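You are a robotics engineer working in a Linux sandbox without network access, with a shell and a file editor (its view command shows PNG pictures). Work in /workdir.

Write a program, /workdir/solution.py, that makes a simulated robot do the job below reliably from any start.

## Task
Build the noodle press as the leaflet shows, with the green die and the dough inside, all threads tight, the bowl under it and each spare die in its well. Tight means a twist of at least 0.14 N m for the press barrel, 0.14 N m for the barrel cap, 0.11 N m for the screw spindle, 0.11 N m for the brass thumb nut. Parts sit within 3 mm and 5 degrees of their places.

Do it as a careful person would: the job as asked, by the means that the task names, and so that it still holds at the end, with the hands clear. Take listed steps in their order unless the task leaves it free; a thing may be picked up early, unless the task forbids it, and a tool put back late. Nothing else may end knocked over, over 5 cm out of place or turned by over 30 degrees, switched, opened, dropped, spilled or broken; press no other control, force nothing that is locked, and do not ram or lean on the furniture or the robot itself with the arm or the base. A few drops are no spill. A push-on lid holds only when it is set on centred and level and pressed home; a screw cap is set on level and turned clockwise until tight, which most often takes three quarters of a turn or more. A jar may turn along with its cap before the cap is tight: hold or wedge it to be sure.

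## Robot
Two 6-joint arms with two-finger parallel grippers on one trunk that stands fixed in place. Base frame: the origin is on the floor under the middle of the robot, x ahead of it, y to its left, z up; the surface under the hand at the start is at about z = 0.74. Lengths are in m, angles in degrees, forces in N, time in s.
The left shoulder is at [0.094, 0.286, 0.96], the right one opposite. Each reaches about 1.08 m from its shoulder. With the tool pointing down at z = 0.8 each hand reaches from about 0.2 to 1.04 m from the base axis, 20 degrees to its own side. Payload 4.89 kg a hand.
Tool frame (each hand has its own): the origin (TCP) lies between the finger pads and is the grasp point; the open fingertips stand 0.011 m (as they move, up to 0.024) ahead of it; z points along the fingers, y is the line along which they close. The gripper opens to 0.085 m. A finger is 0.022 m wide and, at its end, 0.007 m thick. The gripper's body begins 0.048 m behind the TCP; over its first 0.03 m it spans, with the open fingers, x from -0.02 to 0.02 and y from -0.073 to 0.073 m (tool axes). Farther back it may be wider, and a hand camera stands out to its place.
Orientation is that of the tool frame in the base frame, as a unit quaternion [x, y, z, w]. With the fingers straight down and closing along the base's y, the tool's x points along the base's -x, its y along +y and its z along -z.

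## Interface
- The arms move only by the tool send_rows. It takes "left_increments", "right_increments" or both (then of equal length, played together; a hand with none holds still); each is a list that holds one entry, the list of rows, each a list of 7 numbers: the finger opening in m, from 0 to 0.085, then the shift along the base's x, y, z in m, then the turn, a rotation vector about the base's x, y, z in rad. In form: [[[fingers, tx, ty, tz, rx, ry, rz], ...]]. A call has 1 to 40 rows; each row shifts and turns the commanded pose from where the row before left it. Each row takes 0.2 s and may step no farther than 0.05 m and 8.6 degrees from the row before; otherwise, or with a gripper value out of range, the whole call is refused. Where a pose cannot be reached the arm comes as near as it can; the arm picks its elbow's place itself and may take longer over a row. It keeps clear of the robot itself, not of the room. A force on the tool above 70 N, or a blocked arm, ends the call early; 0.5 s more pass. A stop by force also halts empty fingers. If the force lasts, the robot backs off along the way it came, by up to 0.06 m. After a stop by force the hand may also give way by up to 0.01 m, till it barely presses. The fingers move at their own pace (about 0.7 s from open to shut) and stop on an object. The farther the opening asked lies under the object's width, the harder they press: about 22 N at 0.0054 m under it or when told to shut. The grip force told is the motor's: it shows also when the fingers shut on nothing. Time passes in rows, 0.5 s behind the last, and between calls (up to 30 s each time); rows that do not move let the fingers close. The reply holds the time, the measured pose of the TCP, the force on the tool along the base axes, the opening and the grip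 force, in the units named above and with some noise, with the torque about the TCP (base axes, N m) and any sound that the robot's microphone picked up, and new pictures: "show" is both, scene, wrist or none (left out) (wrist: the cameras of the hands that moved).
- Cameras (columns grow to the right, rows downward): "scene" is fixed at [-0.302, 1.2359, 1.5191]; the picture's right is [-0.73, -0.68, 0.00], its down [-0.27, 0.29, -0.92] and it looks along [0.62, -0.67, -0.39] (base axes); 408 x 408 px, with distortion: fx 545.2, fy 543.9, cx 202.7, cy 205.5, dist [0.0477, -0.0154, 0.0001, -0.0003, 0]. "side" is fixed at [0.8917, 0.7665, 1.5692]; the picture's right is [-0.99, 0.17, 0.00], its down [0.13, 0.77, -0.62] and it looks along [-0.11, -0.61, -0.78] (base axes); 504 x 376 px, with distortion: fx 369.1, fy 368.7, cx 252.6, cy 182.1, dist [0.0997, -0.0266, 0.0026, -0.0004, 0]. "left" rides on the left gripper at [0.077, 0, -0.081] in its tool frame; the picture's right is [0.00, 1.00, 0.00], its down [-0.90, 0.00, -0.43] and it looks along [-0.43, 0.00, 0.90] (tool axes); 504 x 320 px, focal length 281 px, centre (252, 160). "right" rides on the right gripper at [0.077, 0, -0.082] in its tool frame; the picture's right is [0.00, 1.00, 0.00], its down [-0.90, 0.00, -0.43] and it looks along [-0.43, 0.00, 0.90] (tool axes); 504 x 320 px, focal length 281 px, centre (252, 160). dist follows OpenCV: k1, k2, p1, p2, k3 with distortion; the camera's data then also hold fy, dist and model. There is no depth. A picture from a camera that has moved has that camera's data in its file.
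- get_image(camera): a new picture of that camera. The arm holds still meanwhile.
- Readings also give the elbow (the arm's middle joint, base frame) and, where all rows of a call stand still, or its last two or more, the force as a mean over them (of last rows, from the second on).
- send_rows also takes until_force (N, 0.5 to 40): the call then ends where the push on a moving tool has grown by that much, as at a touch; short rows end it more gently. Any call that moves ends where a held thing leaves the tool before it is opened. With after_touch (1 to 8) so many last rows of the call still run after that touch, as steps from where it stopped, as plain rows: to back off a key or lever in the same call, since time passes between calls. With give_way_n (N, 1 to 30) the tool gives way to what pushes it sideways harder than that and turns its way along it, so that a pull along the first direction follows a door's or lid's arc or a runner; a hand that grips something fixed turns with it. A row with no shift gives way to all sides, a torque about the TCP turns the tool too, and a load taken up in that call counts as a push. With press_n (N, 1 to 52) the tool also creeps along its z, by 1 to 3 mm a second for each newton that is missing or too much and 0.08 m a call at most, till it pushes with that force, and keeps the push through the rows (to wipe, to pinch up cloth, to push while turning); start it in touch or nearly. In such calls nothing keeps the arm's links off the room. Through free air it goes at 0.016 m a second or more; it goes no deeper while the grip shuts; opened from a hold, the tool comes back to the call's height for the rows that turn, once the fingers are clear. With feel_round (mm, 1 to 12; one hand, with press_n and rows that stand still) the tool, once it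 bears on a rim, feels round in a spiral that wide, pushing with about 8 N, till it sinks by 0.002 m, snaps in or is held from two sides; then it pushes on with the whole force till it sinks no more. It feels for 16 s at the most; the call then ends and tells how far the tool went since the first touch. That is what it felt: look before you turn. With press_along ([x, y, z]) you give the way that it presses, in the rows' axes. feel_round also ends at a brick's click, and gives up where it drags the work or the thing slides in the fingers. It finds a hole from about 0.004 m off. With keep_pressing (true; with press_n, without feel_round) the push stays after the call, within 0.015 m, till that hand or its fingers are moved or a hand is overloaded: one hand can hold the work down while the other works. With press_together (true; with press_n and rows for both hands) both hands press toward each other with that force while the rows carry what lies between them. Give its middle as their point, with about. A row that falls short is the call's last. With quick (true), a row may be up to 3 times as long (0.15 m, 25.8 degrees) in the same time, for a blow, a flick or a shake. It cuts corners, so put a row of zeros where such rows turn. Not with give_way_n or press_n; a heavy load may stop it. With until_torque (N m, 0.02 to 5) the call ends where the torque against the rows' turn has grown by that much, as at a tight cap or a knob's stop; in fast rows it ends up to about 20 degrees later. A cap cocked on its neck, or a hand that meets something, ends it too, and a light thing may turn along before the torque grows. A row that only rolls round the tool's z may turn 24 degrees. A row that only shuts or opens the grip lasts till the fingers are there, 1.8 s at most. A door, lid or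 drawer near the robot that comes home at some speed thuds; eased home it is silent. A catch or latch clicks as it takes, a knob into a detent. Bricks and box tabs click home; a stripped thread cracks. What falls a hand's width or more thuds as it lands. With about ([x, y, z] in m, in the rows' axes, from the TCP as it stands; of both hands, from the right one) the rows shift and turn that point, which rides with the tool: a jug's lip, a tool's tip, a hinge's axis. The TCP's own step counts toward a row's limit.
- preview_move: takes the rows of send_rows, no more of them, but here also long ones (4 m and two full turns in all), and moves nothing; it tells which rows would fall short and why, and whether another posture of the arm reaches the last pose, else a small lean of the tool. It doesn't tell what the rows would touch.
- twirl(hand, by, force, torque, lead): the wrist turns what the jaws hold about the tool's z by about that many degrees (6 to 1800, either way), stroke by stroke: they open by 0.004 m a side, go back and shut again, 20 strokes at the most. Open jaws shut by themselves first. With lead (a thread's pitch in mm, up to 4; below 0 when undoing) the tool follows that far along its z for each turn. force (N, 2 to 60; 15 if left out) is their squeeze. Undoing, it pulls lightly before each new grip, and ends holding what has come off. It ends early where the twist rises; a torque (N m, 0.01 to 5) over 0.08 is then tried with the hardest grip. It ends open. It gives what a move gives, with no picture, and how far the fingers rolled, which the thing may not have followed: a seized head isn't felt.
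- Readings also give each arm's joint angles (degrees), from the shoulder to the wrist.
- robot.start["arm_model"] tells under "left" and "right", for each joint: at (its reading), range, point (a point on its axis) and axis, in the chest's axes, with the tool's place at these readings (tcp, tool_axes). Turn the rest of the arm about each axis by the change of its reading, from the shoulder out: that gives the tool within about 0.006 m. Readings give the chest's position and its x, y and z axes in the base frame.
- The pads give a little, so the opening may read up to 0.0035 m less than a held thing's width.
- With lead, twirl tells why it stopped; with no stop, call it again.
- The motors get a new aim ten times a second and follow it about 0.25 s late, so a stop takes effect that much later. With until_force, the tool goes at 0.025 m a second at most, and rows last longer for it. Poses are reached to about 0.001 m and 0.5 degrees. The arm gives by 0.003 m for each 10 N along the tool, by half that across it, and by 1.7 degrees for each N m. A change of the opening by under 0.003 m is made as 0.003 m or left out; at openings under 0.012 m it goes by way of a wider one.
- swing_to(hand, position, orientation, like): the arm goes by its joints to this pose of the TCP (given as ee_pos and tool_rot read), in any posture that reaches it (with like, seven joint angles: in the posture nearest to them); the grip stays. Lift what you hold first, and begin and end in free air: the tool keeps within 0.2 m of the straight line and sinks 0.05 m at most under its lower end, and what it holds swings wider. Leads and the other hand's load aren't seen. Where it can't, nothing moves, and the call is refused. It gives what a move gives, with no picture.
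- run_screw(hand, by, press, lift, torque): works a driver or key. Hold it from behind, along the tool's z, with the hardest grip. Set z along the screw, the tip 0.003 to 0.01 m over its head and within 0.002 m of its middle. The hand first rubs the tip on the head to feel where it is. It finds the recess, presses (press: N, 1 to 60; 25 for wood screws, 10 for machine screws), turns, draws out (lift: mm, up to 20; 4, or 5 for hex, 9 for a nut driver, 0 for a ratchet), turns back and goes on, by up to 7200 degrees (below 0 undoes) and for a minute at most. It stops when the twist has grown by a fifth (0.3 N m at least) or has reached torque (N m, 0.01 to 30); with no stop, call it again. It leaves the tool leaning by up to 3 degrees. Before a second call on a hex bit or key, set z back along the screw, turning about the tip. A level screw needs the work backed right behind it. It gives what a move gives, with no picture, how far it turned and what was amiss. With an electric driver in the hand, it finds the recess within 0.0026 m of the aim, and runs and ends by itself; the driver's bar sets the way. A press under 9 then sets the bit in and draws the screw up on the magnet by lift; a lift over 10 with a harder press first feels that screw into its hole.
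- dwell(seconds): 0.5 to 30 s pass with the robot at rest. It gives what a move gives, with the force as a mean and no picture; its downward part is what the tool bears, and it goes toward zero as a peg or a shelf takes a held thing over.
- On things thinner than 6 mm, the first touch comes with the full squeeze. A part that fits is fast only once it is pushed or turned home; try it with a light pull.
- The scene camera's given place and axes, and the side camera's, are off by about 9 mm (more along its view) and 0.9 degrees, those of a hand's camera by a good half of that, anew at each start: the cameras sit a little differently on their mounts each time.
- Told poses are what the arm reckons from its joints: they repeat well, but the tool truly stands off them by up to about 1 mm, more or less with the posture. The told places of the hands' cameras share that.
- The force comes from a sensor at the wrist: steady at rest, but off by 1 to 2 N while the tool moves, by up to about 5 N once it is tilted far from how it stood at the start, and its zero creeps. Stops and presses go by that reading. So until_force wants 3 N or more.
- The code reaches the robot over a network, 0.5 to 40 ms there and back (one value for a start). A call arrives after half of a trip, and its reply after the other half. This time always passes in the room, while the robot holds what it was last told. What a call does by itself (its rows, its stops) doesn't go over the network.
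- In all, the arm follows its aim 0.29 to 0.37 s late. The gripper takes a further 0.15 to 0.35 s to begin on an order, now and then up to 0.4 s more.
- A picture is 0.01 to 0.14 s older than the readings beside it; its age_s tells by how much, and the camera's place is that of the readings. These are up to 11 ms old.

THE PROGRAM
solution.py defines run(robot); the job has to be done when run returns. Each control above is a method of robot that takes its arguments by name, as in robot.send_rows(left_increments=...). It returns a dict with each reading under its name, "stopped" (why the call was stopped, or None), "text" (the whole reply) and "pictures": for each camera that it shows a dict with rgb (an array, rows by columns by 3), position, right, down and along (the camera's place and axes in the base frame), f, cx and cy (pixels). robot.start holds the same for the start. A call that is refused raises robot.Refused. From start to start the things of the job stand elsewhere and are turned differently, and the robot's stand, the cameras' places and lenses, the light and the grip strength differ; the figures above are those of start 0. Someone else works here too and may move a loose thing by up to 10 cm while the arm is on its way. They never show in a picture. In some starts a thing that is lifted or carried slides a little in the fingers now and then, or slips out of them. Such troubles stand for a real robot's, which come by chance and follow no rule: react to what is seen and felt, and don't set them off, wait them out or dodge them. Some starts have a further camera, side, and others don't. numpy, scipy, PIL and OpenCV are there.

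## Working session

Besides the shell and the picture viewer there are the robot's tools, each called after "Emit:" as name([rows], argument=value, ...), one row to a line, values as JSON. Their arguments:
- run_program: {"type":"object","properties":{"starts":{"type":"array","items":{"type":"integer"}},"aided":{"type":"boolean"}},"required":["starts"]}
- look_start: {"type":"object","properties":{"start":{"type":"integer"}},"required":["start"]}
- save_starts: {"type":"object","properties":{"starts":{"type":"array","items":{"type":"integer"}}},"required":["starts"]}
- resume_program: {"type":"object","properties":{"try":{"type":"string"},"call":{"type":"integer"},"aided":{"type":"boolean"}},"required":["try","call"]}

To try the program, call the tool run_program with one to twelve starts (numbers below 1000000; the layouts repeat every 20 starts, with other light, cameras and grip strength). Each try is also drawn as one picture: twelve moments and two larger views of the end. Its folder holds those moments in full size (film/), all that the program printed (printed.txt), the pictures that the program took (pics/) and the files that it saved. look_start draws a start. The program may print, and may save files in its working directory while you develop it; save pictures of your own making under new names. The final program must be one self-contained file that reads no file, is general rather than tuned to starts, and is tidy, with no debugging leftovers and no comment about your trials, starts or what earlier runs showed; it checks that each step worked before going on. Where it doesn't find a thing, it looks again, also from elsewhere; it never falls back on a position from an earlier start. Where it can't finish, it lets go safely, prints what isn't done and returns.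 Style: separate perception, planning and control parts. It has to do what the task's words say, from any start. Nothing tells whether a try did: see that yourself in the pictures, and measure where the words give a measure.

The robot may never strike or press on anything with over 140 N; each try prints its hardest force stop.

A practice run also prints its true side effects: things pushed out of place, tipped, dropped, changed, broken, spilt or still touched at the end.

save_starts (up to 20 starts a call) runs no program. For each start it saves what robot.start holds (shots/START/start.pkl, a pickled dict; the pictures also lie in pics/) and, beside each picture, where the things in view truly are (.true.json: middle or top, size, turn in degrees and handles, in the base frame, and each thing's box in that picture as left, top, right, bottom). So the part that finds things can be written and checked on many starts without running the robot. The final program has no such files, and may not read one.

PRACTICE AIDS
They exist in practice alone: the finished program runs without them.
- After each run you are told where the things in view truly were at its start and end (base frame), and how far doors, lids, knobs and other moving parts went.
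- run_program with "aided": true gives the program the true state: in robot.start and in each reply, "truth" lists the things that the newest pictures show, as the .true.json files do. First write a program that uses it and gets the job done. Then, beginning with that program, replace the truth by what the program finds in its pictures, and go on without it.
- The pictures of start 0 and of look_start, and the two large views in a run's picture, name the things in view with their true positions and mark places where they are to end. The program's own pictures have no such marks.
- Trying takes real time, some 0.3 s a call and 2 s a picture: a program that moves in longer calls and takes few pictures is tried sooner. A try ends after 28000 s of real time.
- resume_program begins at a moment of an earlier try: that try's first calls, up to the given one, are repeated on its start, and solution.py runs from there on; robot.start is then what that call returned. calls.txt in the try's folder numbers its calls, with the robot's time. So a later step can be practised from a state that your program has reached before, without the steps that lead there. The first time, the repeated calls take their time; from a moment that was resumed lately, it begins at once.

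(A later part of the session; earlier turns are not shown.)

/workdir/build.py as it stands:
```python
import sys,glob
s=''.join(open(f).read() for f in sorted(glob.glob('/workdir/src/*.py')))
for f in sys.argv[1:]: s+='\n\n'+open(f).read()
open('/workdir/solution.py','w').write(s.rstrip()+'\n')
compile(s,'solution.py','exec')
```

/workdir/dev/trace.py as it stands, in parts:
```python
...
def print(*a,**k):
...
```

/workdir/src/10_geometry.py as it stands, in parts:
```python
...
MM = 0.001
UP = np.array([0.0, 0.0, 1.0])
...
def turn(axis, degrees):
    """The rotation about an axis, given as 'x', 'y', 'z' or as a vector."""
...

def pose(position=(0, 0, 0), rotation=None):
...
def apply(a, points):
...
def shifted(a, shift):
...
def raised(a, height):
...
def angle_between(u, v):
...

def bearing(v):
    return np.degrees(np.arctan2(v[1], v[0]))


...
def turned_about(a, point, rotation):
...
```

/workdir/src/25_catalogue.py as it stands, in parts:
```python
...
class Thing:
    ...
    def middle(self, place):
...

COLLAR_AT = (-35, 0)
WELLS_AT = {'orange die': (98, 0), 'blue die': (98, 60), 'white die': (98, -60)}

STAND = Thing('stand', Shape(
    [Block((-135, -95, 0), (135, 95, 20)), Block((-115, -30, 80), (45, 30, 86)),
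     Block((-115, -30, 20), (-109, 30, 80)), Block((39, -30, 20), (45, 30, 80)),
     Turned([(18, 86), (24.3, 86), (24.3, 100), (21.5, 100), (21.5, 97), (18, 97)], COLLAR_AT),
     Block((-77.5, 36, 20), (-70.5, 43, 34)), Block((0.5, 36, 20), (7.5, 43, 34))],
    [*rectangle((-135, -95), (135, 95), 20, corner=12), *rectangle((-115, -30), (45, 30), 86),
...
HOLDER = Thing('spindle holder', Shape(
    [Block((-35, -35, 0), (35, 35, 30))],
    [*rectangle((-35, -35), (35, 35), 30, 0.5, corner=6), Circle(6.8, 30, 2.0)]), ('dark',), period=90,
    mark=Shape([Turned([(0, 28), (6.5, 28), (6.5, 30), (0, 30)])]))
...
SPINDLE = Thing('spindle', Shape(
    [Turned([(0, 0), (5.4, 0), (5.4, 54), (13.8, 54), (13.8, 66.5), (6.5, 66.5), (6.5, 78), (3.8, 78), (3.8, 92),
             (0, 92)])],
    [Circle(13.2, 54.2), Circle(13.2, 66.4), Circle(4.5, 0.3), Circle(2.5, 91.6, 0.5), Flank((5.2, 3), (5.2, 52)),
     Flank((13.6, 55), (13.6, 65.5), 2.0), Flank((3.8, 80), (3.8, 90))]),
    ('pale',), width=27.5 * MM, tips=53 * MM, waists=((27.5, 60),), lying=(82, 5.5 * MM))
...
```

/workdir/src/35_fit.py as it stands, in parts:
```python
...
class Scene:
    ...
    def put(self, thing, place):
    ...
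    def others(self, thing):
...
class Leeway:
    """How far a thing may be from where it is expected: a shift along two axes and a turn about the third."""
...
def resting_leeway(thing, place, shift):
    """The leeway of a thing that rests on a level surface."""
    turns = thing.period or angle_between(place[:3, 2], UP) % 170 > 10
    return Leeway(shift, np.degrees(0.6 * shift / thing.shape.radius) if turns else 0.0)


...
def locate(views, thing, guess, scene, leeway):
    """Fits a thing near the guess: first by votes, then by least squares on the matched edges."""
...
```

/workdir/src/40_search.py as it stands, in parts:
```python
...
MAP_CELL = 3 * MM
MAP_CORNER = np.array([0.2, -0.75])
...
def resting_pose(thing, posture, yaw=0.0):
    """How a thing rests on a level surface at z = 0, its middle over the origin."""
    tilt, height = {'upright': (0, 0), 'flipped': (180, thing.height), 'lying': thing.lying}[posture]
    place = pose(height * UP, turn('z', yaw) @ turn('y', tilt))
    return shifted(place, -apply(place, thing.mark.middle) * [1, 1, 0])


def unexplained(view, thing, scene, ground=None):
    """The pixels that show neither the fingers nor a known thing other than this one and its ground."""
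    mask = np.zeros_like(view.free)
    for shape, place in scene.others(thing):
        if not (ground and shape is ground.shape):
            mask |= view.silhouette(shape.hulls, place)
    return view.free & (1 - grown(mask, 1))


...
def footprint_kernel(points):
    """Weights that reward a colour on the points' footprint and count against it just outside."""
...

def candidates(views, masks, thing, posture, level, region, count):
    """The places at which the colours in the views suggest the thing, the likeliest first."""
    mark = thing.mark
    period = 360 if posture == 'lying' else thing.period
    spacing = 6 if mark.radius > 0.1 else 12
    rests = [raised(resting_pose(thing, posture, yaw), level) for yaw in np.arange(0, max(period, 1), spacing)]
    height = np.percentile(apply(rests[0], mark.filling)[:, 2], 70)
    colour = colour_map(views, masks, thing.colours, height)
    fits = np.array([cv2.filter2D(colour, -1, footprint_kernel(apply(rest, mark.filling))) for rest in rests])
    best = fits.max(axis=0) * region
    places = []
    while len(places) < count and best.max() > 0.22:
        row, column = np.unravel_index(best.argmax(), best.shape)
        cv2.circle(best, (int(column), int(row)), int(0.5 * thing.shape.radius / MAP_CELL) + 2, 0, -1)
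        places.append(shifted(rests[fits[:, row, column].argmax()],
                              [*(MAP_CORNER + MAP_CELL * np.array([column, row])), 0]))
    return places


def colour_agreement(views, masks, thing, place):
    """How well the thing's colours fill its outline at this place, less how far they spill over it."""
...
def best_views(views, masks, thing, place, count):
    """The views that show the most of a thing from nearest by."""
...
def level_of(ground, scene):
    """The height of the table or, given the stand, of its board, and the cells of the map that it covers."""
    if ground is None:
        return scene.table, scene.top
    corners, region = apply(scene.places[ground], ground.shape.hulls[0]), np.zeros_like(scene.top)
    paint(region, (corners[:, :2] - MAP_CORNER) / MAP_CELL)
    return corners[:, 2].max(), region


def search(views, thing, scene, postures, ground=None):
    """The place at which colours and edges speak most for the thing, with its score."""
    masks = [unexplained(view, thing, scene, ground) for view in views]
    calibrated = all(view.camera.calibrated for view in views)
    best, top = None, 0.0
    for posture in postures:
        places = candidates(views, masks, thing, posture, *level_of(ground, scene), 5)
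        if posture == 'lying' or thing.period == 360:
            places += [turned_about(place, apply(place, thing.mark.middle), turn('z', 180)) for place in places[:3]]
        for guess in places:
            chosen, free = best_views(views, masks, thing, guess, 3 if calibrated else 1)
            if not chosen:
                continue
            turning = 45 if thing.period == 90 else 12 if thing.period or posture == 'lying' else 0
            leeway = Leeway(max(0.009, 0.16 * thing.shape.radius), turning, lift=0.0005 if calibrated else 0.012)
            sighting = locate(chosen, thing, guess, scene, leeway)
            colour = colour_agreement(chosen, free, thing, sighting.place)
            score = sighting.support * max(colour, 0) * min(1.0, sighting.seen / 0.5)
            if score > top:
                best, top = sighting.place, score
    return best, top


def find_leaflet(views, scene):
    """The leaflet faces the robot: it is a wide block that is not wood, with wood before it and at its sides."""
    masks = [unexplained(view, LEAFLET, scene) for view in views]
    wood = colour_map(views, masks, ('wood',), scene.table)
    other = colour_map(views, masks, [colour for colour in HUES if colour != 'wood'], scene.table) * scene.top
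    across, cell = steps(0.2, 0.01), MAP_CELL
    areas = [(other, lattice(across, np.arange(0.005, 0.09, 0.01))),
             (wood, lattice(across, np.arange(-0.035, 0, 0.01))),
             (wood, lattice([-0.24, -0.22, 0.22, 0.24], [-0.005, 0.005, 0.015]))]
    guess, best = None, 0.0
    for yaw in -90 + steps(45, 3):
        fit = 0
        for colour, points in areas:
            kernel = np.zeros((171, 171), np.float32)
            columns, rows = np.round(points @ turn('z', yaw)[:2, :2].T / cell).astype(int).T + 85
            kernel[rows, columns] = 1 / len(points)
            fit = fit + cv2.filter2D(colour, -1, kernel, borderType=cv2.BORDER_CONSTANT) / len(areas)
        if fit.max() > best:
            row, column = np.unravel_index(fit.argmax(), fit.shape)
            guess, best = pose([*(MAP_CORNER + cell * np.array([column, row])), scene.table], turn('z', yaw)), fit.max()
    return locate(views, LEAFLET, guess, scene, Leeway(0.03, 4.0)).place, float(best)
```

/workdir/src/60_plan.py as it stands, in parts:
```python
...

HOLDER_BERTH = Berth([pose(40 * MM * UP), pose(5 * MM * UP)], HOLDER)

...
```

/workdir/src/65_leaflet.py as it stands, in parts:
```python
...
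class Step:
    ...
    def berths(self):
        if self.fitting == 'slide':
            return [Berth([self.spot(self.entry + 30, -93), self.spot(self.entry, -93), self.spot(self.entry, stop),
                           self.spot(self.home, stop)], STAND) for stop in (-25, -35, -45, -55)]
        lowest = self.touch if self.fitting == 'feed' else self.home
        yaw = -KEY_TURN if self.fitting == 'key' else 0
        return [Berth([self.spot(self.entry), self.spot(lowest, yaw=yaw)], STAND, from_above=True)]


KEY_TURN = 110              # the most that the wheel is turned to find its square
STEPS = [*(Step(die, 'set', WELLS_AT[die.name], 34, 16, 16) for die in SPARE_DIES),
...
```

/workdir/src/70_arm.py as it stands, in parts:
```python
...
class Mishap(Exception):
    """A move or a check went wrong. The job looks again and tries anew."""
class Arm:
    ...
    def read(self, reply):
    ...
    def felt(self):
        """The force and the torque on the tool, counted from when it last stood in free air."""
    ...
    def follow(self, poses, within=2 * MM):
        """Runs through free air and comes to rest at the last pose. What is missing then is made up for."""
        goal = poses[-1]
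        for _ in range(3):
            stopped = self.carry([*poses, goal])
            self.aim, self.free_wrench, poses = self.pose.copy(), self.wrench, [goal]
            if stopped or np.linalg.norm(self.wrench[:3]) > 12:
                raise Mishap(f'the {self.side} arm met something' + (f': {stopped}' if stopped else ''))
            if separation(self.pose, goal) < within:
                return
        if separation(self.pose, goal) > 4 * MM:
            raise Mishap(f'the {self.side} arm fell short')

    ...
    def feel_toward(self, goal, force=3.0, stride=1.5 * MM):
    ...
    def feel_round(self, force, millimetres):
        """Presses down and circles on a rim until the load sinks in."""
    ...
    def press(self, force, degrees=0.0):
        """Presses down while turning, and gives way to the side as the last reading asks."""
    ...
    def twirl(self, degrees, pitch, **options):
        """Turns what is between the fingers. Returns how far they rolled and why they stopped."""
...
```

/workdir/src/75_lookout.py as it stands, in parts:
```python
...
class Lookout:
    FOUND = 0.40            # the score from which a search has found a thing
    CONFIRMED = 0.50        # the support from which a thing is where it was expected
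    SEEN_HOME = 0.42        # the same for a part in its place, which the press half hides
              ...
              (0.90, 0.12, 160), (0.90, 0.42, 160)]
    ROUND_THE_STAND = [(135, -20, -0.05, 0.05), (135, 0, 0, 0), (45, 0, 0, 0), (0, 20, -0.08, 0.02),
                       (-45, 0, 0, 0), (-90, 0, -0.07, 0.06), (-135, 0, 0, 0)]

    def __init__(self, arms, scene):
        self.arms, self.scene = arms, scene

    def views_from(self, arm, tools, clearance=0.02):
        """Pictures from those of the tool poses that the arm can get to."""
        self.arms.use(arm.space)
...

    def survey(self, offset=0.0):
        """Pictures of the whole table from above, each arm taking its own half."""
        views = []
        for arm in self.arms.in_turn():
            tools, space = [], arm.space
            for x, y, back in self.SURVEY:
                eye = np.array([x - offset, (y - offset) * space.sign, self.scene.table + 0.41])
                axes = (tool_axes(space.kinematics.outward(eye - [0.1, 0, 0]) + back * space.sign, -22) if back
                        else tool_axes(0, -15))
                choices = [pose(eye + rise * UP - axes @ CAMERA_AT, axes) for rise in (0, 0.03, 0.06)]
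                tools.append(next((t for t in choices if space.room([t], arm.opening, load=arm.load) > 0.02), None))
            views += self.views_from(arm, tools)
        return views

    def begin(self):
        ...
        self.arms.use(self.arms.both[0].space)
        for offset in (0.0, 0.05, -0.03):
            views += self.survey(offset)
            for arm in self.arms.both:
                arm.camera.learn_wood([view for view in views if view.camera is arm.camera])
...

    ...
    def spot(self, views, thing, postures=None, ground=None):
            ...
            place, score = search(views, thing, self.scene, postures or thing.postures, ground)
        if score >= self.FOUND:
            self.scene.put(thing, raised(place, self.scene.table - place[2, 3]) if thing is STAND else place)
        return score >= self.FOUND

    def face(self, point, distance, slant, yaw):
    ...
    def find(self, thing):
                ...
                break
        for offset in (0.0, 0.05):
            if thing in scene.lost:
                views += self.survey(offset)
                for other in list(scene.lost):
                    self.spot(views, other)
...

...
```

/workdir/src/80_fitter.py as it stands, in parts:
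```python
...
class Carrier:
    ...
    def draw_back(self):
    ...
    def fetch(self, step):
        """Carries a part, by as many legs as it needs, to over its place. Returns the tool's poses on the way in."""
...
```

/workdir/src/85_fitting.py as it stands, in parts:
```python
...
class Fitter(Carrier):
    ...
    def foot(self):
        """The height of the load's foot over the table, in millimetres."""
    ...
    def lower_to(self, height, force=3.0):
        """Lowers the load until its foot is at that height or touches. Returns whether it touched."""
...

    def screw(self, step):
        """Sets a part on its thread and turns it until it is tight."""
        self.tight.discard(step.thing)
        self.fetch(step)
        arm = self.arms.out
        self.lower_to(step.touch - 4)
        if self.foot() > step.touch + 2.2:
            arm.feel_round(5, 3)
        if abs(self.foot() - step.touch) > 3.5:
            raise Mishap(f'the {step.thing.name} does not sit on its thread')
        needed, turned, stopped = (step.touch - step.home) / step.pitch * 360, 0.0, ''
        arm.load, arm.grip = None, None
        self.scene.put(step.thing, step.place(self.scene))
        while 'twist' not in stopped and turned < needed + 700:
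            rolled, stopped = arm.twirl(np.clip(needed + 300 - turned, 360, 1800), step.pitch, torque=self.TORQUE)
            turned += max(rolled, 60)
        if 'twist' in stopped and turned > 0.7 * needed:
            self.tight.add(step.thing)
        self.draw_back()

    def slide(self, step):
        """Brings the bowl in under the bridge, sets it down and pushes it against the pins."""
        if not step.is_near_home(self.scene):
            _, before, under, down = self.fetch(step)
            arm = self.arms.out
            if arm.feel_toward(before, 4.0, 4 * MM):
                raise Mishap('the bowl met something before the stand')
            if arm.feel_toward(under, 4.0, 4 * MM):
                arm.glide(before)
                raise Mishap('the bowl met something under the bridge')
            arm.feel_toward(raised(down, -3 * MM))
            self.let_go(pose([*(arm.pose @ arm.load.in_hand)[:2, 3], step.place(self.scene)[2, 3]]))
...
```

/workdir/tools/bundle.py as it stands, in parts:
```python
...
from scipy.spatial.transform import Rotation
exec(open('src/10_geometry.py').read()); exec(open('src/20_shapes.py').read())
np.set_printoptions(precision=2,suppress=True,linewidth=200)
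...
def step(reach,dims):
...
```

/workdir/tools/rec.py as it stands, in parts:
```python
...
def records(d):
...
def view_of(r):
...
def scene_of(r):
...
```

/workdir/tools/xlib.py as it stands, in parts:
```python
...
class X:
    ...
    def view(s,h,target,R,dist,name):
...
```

```bash
cd /workdir && cut -c1-330 runs/029_start141/log.txt; grep -h "twirl" runs/028_start14[23568]/log.txt | cut -c1-330 | sed 's/.*lead//' | head -30
```

```text
[265] send_rows right {'until_force': 3.0} 14 [674.2  95.3 272.7] F [ 0.2 -0.9  0.4] open 26.9 33.2 stopped in row 11 (right hand): the force on the tool changed by as much as was asked; the commanded pose now lies on the row's line, as far along as 
[266] dwell right {'seconds': 1} 0 [674.1  95.3 272.8] F [-0.2 -1.2  0.1] open 26.9 34.1 
[267] dwell right {'seconds': 1} 0 [674.1  95.4 272.9] F [-0.1 -1.   0.4] open 26.9 34.0 
[268] send_rows right {'press_n': 4} 4 [674.   94.6 270.7] F [-0.9 -2.5 -2.4] T 0.02 open 26.9 33.7 
[269] send_rows right {'until_force': 5.0} 7 [673.8  95.4 275.1] F [-0.1  0.  -0.8] open 26.9 33.9 
[270] send_rows right {'until_force': 3.0} 9 [674.   95.1 270.8] F [-0.2 -0.3  1.2] open 26.9 33.8 stopped in row 7 (right hand): the force on the tool changed by as much as was asked; the commanded pose now lies on the row's line, as far along as t
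[271] send_rows right {'press_n': 4} 4 [673.9  95.  270.8] F [-0.1 -0.3  3.4] T 0.03 open 26.9 34.3 
[272] send_rows right {'press_n': 4} 7 [673.8  94.7 270.6] F [ 0.3 -0.6  3. ] T 0.04 open 26.9 33.8 
[273] send_rows right {'until_force': 6.0} 7 [673.9  94.6 270.6] F [-0.5 -0.5 -0.6] open 26.9 33.7 stopped in row 7 (right hand): the force on the tool changed by as much as was asked; the commanded pose now lies on the row's line, as far along as t
[274] send_rows right {'press_n': 4} 4 [673.8  94.6 270.6] F [ 0.3 -0.3  3.2] T 0.04 open 26.9 33.3 
[275] send_rows right {'press_n': 4} 7 [673.8  94.8 270.3] F [ 0.2 -0.1  3.4] T 0.0 open 26.9 33.9 
[276] send_rows right {'until_force': 6.0} 7 [673.9  94.8 270.3] F [-0.7 -0.2 -0.6] open 26.9 33.4 stopped in row 7 (right hand): the force on the tool changed by as much as was asked; the commanded pose now lies on the row's line, as far along as t
[277] send_rows right {'press_n': 4} 4 [673.8  94.8 270.3] F [0.1 0.1 3.2] T 0.0 open 26.9 33.6 
[278] twirl right {'hand': 'right', 'by': 1362, 'force': 20, 'lead': 4.0, 'torque': 0.26} 0 [674.5  94.5 260.2] F [ 0.  -0.4  0.5] open 41.1 0.0  fingers rolled: 980.0 strokes: 6
': 3.0, 'torque': 0.26} 0 [825.8  64.2 173.7] F [ 0.1 -0.2 -0.4] open 66.9 0.1  fingers rolled: 1050.0 strokes: 7
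': 3.0, 'torque': 0.26} 0 [826.   64.5 173.5] F [-0.2 -0.1  0. ] open 66.9 0.1 the twist at the wrist rose to the torque asked for fingers rolled: 19.0 strokes: 2
': 3.0, 'torque': 0.26} 0 [827.   63.9 193.9] F [-0.5  0.2 -0.2] open 72.0 0.1  fingers rolled: 1080.0 strokes: 7
': 3.0, 'torque': 0.26} 0 [827.1  64.7 194.1] F [-0.3 -0.1 -0.2] open 72.5 0.0 the twist at the wrist rose to the torque asked for fingers rolled: 0.0 strokes: 2
': 4.0, 'torque': 0.26} 0 [825.7  65.2 260.7] F [-0.5 -0.2 -1.1] open 42.0 0.0  fingers rolled: 1040.0 strokes: 7
': 4.0, 'torque': 0.26} 0 [825.8  64.5 261.1] F [-0.4  0.3 -0.9] open 41.7 0.1 the twist at the wrist rose to the torque asked for fingers rolled: 29.0 strokes: 2
': 1.3, 'torque': 0.26} 0 [826.7  64.2 296.2] F [-0.1 -0.2 -0.7] open 38.4 0.1  fingers rolled: 1040.0 strokes: 7
': 1.3, 'torque': 0.26} 0 [825.4  65.6 293.8] F [ 0.  -0.3 -0.1] open 38.4 0.1  fingers rolled: 900.0 strokes: 6
': 1.3, 'torque': 0.26} 0 [826.2  64.7 293.4] F [-0.1  0.3 -0.3] open 38.9 0.0 the twist at the wrist rose to the torque asked for fingers rolled: 229.0 strokes: 5
': 3.0, 'torque': 0.26} 0 [669.  -56.9 175.8] F [ 0.7  0.3 -0.1] open 66.9 0.0  fingers rolled: 1060.0 strokes: 7
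': 3.0, 'torque': 0.26} 0 [668.7 -56.9 176.1] F [ 0.8  0.5 -0.8] open 66.4 0.0 the twist at the wrist rose to the torque asked for fingers rolled: 9.0 strokes: 2
': 3.0, 'torque': 0.26} 0 [669.1 -56.5 194.8] F [ 0.  -0.4 -0.8] open 71.5 0.1  fingers rolled: 1050.0 strokes: 7
': 3.0, 'torque': 0.26} 0 [669.1 -56.8 194. ] F [ 0.3 -0.2  0.8] open 71.2 0.1 the twist at the wrist rose to the torque asked for fingers rolled: 19.0 strokes: 2
': 4.0, 'torque': 0.26} 0 [669.1 -56.5 259.2] F [-1.4 -0.1 -0.1] open 41.6 0.0  fingers rolled: 1030.0 strokes: 7
': 4.0, 'torque': 0.26} 0 [669.  -56.7 258.8] F [ 0.5 -0.6  0.6] open 41.6 0.0 the twist at the wrist rose to the torque asked for fingers rolled: 39.0 strokes: 2
': 1.3, 'torque': 0.26} 0 [669.5 -56.7 296.4] F [ 0.1 -1.2  0.3] open 38.4 0.1  fingers rolled: 1030.0 strokes: 7
': 1.3, 'torque': 0.26} 0 [668.7 -57.2 293.8] F [-0.2  0.4  0.7] open 38.4 0.0  fingers rolled: 900.0 strokes: 6
': 1.3, 'torque': 0.26} 0 [668.7 -57.  293. ] F [-0.6 -0.5 -0.2] open 38.7 0.0 the twist at the wrist rose to the torque asked for fingers rolled: 229.0 strokes: 5
': 3.0, 'torque': 0.26} 0 [762.6 124.7 174.3] F [0.4 0.8 0.5] open 66.5 0.1 the twist at the wrist rose to the torque asked for fingers rolled: 1025.0 strokes: 8
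': 3.0, 'torque': 0.26} 0 [762.2 124.9 194.2] F [0.2 0.7 0.9] open 72.5 0.1  fingers rolled: 1060.0 strokes: 7
': 3.0, 'torque': 0.26} 0 [762.2 125.  194.7] F [0.1 1.  0.4] open 72.5 0.0 the twist at the wrist rose to the torque asked for fingers rolled: 8.0 strokes: 2
': 4.0, 'torque': 0.26} 0 [762.4 124.5 259.2] F [0.9 0.4 0.2] open 42.0 0.0  fingers rolled: 1030.0 strokes: 7
': 4.0, 'torque': 0.26} 0 [762.6 124.5 258.8] F [0.5 0.  0.2] open 42.5 0.0 the twist at the wrist rose to the torque asked for fingers rolled: 98.0 strokes: 3
': 1.3, 'torque': 0.26} 0 [762.6 125.1 296.3] F [0.2 0.  0. ] open 38.5 0.2  fingers rolled: 1030.0 strokes: 7
': 1.3, 'torque': 0.26} 0 [762.5 124.9 294.2] F [0.6 0.4 0.4] open 38.5 0.1  fingers rolled: 900.0 strokes: 6
': 1.3, 'torque': 0.26} 0 [762.  124.8 293.8] F [-0.1  0.9 -0.6] open 38.5 0.2 the twist at the wrist rose to the torque asked for fingers rolled: 248.0 strokes: 5
': 3.0, 'torque': 0.26} 0 [722.6  18.1 175.5] F [ 0.2  0.  -0.7] open 66.7 0.1  fingers rolled: 1060.0 strokes: 7
': 3.0, 'torque': 0.26} 0 [722.4  18.  175.9] F [-0.2  0.9 -0.5] open 66.7 0.0 the twist at the wrist rose to the torque asked for fingers rolled: 9.0 strokes: 2
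': 3.0, 'torque': 0.26} 0 [722.8  17.7 193.7] F [-0.2 -0.6 -0.2] open 72.5 0.1  fingers rolled: 1060.0 strokes: 7
': 3.0, 'torque': 0.26} 0 [722.9  17.5 193.9] F [-1.4 -0.3 -0.1] open 72.2 0.0 the twist at the wrist rose to the torque asked for fingers rolled: 9.0 strokes: 2
```

```bash
cd /workdir && rm -rf /tmp/src_028 && cp -r src /tmp/src_028 && python3 - <<'EOF'
import re
def sub(f,a,b,n=1):
    s=open(f).read(); assert s.count(a)>=1,(f,a); open(f,'w').write(s.replace(a,b) if n==0 else s.replace(a,b,n))
# search
sub('src/40_search.py',"""    tilt, height = {'upright': (0, 0), 'flipped': (180, thing.height), 'lying': thing.lying}[posture]
""","""    foot = HOLDER_FLOOR if thing is SPINDLE else 0.0
    tilt, height = {'upright': (0, foot), 'flipped': (180, thing.height), 'lying': thing.lying}[posture]
""")
sub('src/40_search.py','''"""How a thing rests on a level surface at z = 0, its middle over the origin."""''',
 '''"""How a thing rests on a level surface at z = 0, its middle over the origin. The spindle stands in its holder."""''')
sub('src/40_search.py',"""    mask = np.zeros_like(view.free)
    for shape, place in scene.others(thing):
        if not (ground and shape is ground.shape):
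""","""    mask, ground = np.zeros_like(view.free), ground or (HOLDER if thing is SPINDLE else None)
    for shape, place in scene.others(thing):
        if not (ground and shape is ground.shape):
""")
sub('src/40_search.py',"def candidates(views, masks, thing, posture, level, region, count):","def candidates(views, masks, thing, posture, level, region):")
sub('src/40_search.py',"""    fits = np.array([cv2.filter2D(colour, -1, footprint_kernel(apply(rest, mark.filling))) for rest in rests])
    best = fits.max(axis=0) * region
    places = []
    while len(places) < count and best.max() > 0.22:
        row, column = np.unravel_index(best.argmax(), best.shape)
        cv2.circle(best, (int(column), int(row)), int(0.5 * thing.shape.radius / MAP_CELL) + 2, 0, -1)
        places.append(shifted(rests[fits[:, row, column].argmax()],
                              [*(MAP_CORNER + MAP_CELL * np.array([column, row])), 0]))
    return places
""","""    fits = np.array([cv2.filter2D(colour, -1, footprint_kernel(apply(rest, mark.filling)),
                                  borderType=cv2.BORDER_REPLICATE) for rest in rests])
    best = fits.max(axis=0) * region
    while best.max() > 0.18:
        row, column = np.unravel_index(best.argmax(), best.shape)
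        cv2.circle(best, (int(column), int(row)), int(0.5 * thing.shape.radius / MAP_CELL) + 2, 0, -1)
        yield shifted(rests[fits[:, row, column].argmax()], [*(MAP_CORNER + MAP_CELL * np.array([column, row])), 0])
""")
sub('src/40_search.py',"        return scene.table, scene.top\n","        return scene.table, cv2.erode(scene.top, np.ones((11, 11), np.uint8), borderValue=0)\n")
s=open('src/40_search.py').read()
a=s.index('def search('); b=s.index('def find_leaflet')
s=s[:a]+'''def judge(views, masks, thing, guess, scene):
    """Fits a thing near a guess. Returns how much the colours and edges speak for it, and its place."""
    calibrated = all(view.camera.calibrated for view in views)
    views, masks = best_views(views, masks, thing, guess, 3 if calibrated else 1)
    if not views:
        return 0.0, guess
    turning = 45 if thing.period == 90 else 12 if thing.period or is_tilted(guess) else 0
    leeway = Leeway(max(0.009, 0.16 * thing.shape.radius), turning, lift=0.0005 if calibrated else 0.012)
    sighting = locate(views, thing, guess, scene, leeway)
    colour = colour_agreement(views, masks, thing, sighting.place)
    return sighting.support * max(colour, 0) * min(1.0, sighting.seen / 0.5), sighting.place


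def search(views, thing, scene, postures, ground=None):
    """The place at which colours and edges speak most for the thing, with its score."""
    masks = [unexplained(view, thing, scene, ground) for view in views]
    best, top = None, 0.0
    for posture in postures:
        for rank, place in zip(range(12), candidates(views, masks, thing, posture, *level_of(ground, scene))):
            if rank >= 4 and top > 0.45:
                break
            for yaw in (0, 180) if posture == 'lying' or thing.period == 360 else (0,):
                guess = turned_about(place, apply(place, thing.mark.middle), turn('z', yaw))
                score, fitted = judge(views, masks, thing, guess, scene)
                if score > top:
                    best, top = fitted, score
    return best, top


'''+s[b:]
open('src/40_search.py','w').write(s)
sub('src/10_geometry.py','''def bearing(v):''','''def is_tilted(a):
    """Whether a pose's z is well off the vertical, either way up."""
    return 10 < angle_between(a[:3, 2], UP) < 170


def bearing(v):''')
sub('src/35_fit.py',"""    turns = thing.period or angle_between(place[:3, 2], UP) % 170 > 10
    return Leeway(shift, np.degrees(0.6 * shift / thing.shape.radius) if turns else 0.0)""",
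"""    return Leeway(shift, np.degrees(0.6 * shift / thing.shape.radius) if thing.period or is_tilted(place) else 0.0)""")
sub('src/25_catalogue.py',"COLLAR_AT = (-35, 0)\n","COLLAR_AT = (-35, 0)\nHOLDER_FLOOR = 5 * MM\n")
sub('src/60_plan.py',"pose(5 * MM * UP)], HOLDER)","pose(HOLDER_FLOOR * UP)], HOLDER)")
# lookout
sub('src/75_lookout.py',"""        if score >= self.FOUND:
            self.scene.put(thing, raised(place, self.scene.table - place[2, 3]) if thing is STAND else place)
        return score >= self.FOUND
""","""        if score < self.FOUND:
            return False
        on_table = raised(place, self.scene.table - place[2, 3])
        self.scene.put(thing, on_table if thing is STAND else place)
        if thing is SPINDLE and not is_tilted(place):
            self.scene.put(HOLDER, locate(views, HOLDER, on_table, self.scene, Leeway(1 * MM, 45)).place)
        return True
""")
sub('src/75_lookout.py',"""        self.arms, self.scene = arms, scene

""","""        self.arms, self.scene = arms, scene
        self.variations = itertools.cycle(self.SURVEY_VARIATIONS)

""")
sub('src/75_lookout.py',"""    ROUND_THE_STAND =""","""    SURVEY_VARIATIONS = [(0.0, 0.41), (0.05, 0.41), (-0.03, 0.35), (0.09, 0.35), (0.02, 0.30)]     # offset, height
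    ROUND_THE_STAND =""")
sub('src/75_lookout.py','''    def survey(self, offset=0.0):
        """Pictures of the whole table from above, each arm taking its own half."""
        views = []
''','''    def survey(self):
        """Pictures of the whole table from above, each arm taking its own half, from other places each time."""
        (offset, height), views = next(self.variations), []
''')
sub('src/75_lookout.py',"self.scene.table + 0.41])","self.scene.table + height])")
sub('src/75_lookout.py',"for rise in (0, 0.03, 0.06)]","for rise in np.arange(0, 0.48 - height, 0.03)]")
sub('src/75_lookout.py',"""        for offset in (0.0, 0.05, -0.03):
            views += self.survey(offset)
""","""        for _ in range(3):
            views += self.survey()
""")
sub('src/75_lookout.py',"""        for offset in (0.0, 0.05):
            if thing in scene.lost:
                views += self.survey(offset)
""","""        for _ in range(2):
            if thing in scene.lost:
                views += self.survey()
""")
# thread start
sub('src/65_leaflet.py',"yaw = -KEY_TURN if self.fitting == 'key' else 0","yaw = -{'key': KEY_TURN, 'screw': START_TURN}.get(self.fitting, 0)")
sub('src/65_leaflet.py',"KEY_TURN = 110 ","START_TURN = 90             # the most that a part is turned before its thread holds\nKEY_TURN = 110 ")
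s=open('src/85_fitting.py').read()
a=s.index('    def screw('); b=s.index('    def slide(')
s=s[:a]+'''    def screw(self, step):
        """Sets a part on its thread and turns it until it is tight."""
        self.tight.discard(step.thing)
        self.fetch(step)
        arm = self.arms.out
        self.lower_to(step.touch - 4)
        if self.foot() > step.touch + 2.2:
            arm.feel_round(5, 3)
        turned, needed, stopped = self.start_thread(step), (step.touch - step.home) / step.pitch * 360, ''
        arm.load, arm.grip = None, None
        self.scene.put(step.thing, step.place(self.scene))
        while not stopped and turned < needed + 700:
            rolled, stopped = arm.twirl(np.clip(needed + 300 - turned, 360, 1800), step.pitch, torque=self.TORQUE)
            turned += max(rolled, 60)
        if 'twist' in stopped and turned > 0.7 * needed:
            self.tight.add(step.thing)
        self.draw_back()

    def start_thread(self, step):
        """Presses the load down and turns it until it holds against a light pull. Returns how far it was turned."""
        arm = self.arms.out
        for turned in range(30, START_TURN + 1, 30) if abs(self.foot() - step.touch) < 3.5 else ():
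            arm.press(4)
            arm.press(4, -30)
            if arm.feel_toward(raised(arm.aim, 4 * MM), max(arm.felt[2], 0) + 3.0, 1 * MM):
                arm.press(3)
                return turned
            self.lower_to(step.touch - 4)
        raise Mishap(f'the {step.thing.name} does not take its thread')

'''+s[b:]
open('src/85_fitting.py','w').write(s)
EOF
cat > /tmp/a.py <<'EOF'
exec(open('/workdir/tools/rec.py').read())
def fixed(R,S):
    V=[view_of(r) for r in S]
    for v,q in zip(V,S):
        last=[r for r in R if r['side']==q['side']][-1]; v.camera.mount=last['mount']; v.camera.wood=last['wood']
    return V
R=records('/workdir/runs/028_start140')
sc=scene_of(R[27]); sc.top=next(r['top'] for r in R if r['top'] is not None)
t=time.time(); p,s=search(fixed(R,R[:12]),SPINDLE,sc,SPINDLE.postures); print(s,SPINDLE.middle(p),time.time()-t)
R=records('/workdir/runs/028_start144')
top=next(r['top'] for r in R if r['top'] is not None)
for lo,hi in((302,302),(302,304),(305,329)):
  S=[r for r in R if lo<=r['call']<=hi]
  for moved in (0,1):
    sc=scene_of(S[0]); sc.top=top
    if moved: sc.places[HOLDER]=shifted(sc.places[HOLDER],[0,.09,0])
    V=fixed(R,S); p,s=search(V,SPINDLE,sc,SPINDLE.postures); print(lo,hi,moved,s,p is not None and p[:3,3],S[0]['truth'].get('spindle',{}).get('centre'))
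    sc.put(SPINDLE,p); h=locate(V,HOLDER,raised(p,.74-p[2,3]),sc,Leeway(1*MM,45)); print('  holder',h.support,bearing(h.place[:3,0]),bearing(scene_of(S[0]).places[HOLDER][:3,0]))
EOF
python3 /tmp/a.py
```

```text
0.5297847229290537 [ 0.83  -0.415  0.752] 2.8666088581085205
302 302 0 0.7061089246710838 [ 0.585 -0.29   0.745] [0.585, -0.29, 0.791]
  holder 0.8774861644197471 -0.10011510250226623 -0.06941665166093501
302 302 1 0.7061089246710838 [ 0.585 -0.29   0.745] [0.585, -0.29, 0.791]
  holder 0.8774861644197471 -0.10011510250226623 -0.06941665166093501
302 304 0 0.7219701245242588 [ 0.585 -0.29   0.745] [0.585, -0.29, 0.791]
  holder 0.8785745991574714 0.005228521879936815 -0.06941665166093501
302 304 1 0.7219701245242588 [ 0.585 -0.29   0.745] [0.585, -0.29, 0.791]
  holder 0.8785745991574714 0.005228521879936815 -0.06941665166093501
305 329 0 0.5993681711017435 [ 0.585 -0.289  0.745] [0.585, -0.29, 0.791]
  holder 0.8620914414317586 0.10336037505424413 -0.06941665166093501
305 329 1 0.5665936105419259 [ 0.585 -0.289  0.745] [0.585, -0.29, 0.791]
  holder 0.8635529907185722 0.09708284038403703 -0.06941665166093501
```

```bash
cd /workdir && cat tools/plan.py; (timeout 550 python3 tools/plan.py 0 1 2 3 4 5 6 7 8 9 > /tmp/p1.txt 2>&1 &  timeout 550 python3 tools/plan.py 10 11 12 13 14 15 16 17 18 19 > /tmp/p2.txt 2>&1; wait); cut -c1-230 /tmp/p1.txt /tmp/p2.txt
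```

```text
exec(open('/workdir/tools/layouts.py').read())
def chain(P,scene,thing,berths):
    out=[]
    for _ in range(6):
        leg=P.next_leg(thing,berths); who=thing
        if leg is None:
            c=P.clearing(thing,berths)
            leg=c and c[1] and P.next_leg(*c)
            if not leg: out.append('NOWAY'); return out
            who=c[0]; out.append(f'CLEAR {who.name}')
        t=leg.pick.tool(scene.places[who]); out.append(f'{leg.pick.space.side[0]}{angle_between(t[:3,2],-UP):.0f}')
        scene.places[who]=leg.berth.poses(scene)[-1]
        if leg.berth in berths: return out
    return out+['LONG']
if __name__=='__main__':
  for i in map(int,sys.argv[1:]):
    scene,T=layout(i); scene.top=np.zeros(MAP_SIZE[::-1],np.uint8); paint(scene.top,(np.array([[.3,-.6],[.3,.6],[1.1,.6],[1.1,-.6]])-MAP_CORNER)/MAP_CELL)
    P=Planner(scene,[Workspace(s,KIN[s],scene) for s in KIN]); res=[]; t0=time.time()
    for step in STEPS:
        if step.thing not in scene.places: res.append('?'); continue
        b=P.nearer_stand()
        if b: res.append(f'DRAG{(b.way[-1]-scene.places[STAND])[:2,3]*1e3}'); scene.put(STAND,b.way[-1])
        r=chain(P,scene,step.thing,step.berths)
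        if step.thing is BOWL:
            r.append(f"y{(inverse(step.place(scene))@scene.places[BOWL])[1,3]*1e3:.0f}"); p=P.bowl_push(P.spaces); r.append('push' if p else 'NOPUSH')
        res.append(step.thing.name[:3]+':'+','.join(r)); scene.places[step.thing]=step.place(scene); scene.mounted.append(step.thing)
    print(i,' '.join(res),f'{time.time()-t0:.0f}s',flush=True)
0 ora:r0 blu:r0 whi:r0 bow:l9,y-25,push gre:r0,l0 bar:l45,l0 dou:l0 pis:l0 cap:l0 spi:r40,l0 whe:l0 thu:l0 15s
1 ora:r0 blu:r0 whi:l0 bow:l9,y-25,push gre:l0 bar:l45,l0 dou:l0 pis:l0 cap:l0 spi:r54,r0 whe:r0 thu:r0 14s
2 DRAG[-8.66  5.  ] ora:r0 blu:r0 whi:r0 bow:l9,y-25,push gre:r0,l0 bar:l45,l0 dou:l28,l0 pis:l0 cap:l0 spi:r54,l0 whe:r0,l0 thu:r0,l0 29s
3 ora:r0 blu:r0 whi:r0 bow:l9,y-25,push gre:r0 bar:l55,l0 dou:l0 pis:l0 cap:r0 spi:r22,r0 whe:r0 thu:r0 19s
4 ora:r0 blu:r0 whi:r0 bow:l9,y-25,push gre:r0 bar:l45,l0 dou:r0 pis:l0 cap:r0 spi:r54,r0 whe:r0 thu:r0 19s
5 ora:r0 blu:r0 whi:r0 bow:l9,y-25,push gre:r0 bar:l55,l0 dou:l15,l0 pis:l0 cap:l0 spi:r40,l0 whe:l0 thu:r0,l0 24s
6 ora:r0 blu:r0 whi:r0 bow:l9,y-25,push gre:l15,l0 bar:l45,l0 dou:l0 pis:l0 cap:l0 spi:r40,r0 whe:r0 thu:r0 27s
7 ora:r0 blu:r0 whi:r0 bow:l9,y-25,push gre:r0 bar:l7,l32,l0 dou:l28,l0 pis:l0 cap:l0 spi:r40,r0 whe:r0 thu:r0 27s
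8 ora:r0 blu:r0 whi:r0 bow:l9,y-25,push gre:r0 bar:l55,l0 dou:l0 pis:l15,l0 cap:l0 spi:r54,r0 whe:r0 thu:r0,l0 30s
9 ora:r0 blu:r0 whi:r0 bow:l9,y-25,push gre:r0 bar:l45,l0 dou:r0 pis:l0,r0 cap:l0 spi:r40,r0 whe:r0 thu:r0 21s
10 ora:r0 blu:r0 whi:r0 bow:l9,y-25,push gre:r0 bar:l55,l0 dou:l0 pis:l0 cap:l0 spi:r40,r0 whe:r0 thu:l0 18s
11 ora:r0 blu:r0 whi:r0 bow:l9,y-25,push gre:r0 bar:l55,l0 dou:l0 pis:r0 cap:l0 spi:r40,r0 whe:r0 thu:r0 15s
12 ora:r0 blu:r0 whi:r0 bow:r9,y-25,push gre:r0 bar:l32,l0 dou:l0 pis:l0 cap:l0 spi:r17,r0 whe:r0 thu:l0 19s
13 ora:r0 blu:r0 whi:r0 bow:l9,y-25,push gre:r0 bar:l32,l0 dou:l0 pis:l0 cap:r0 spi:r54,r0 whe:r0 thu:r0 19s
14 ora:r0 blu:r0 whi:r0 bow:l9,y-25,push gre:r0 bar:l55,l0 dou:l0 pis:l28,l0 cap:l0 spi:r54,r0 whe:r0 thu:r0 20s
15 ora:r0 blu:r0 whi:l0 bow:r18,y-35,push gre:r0 bar:l32,l0 dou:l0 pis:l0 cap:l0 spi:r22,r0 whe:r0 thu:r0 16s
16 ora:r0 blu:r0 whi:r0 bow:l9,y-25,push gre:r0 bar:l55,l0 dou:l0 pis:l0 cap:r0 spi:r40,r0 whe:r0 thu:r0 17s
17 ora:r0 blu:r0 whi:r0 bow:l9,y-25,push gre:r0 bar:l17,l45,l0 dou:l15,l0 pis:l0 cap:l0 spi:r40,l0 whe:r0,l0 thu:l0 31s
18 ora:r0 blu:r0 whi:r0 bow:r9,y-25,push gre:r0 bar:l45,l0 dou:l0 pis:l15,l0 cap:r0 spi:r40,r0 whe:r0 thu:r0 20s
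19 ora:r0 blu:r0 whi:r0 bow:r9,y-25,push gre:r0 bar:l45,l0 dou:l0 pis:l0 cap:l0 spi:r30,r0 whe:r0 thu:r0 17s
```

```bash
cd /workdir && python3 build.py dev/trace.py
```

```text
(no output)
```

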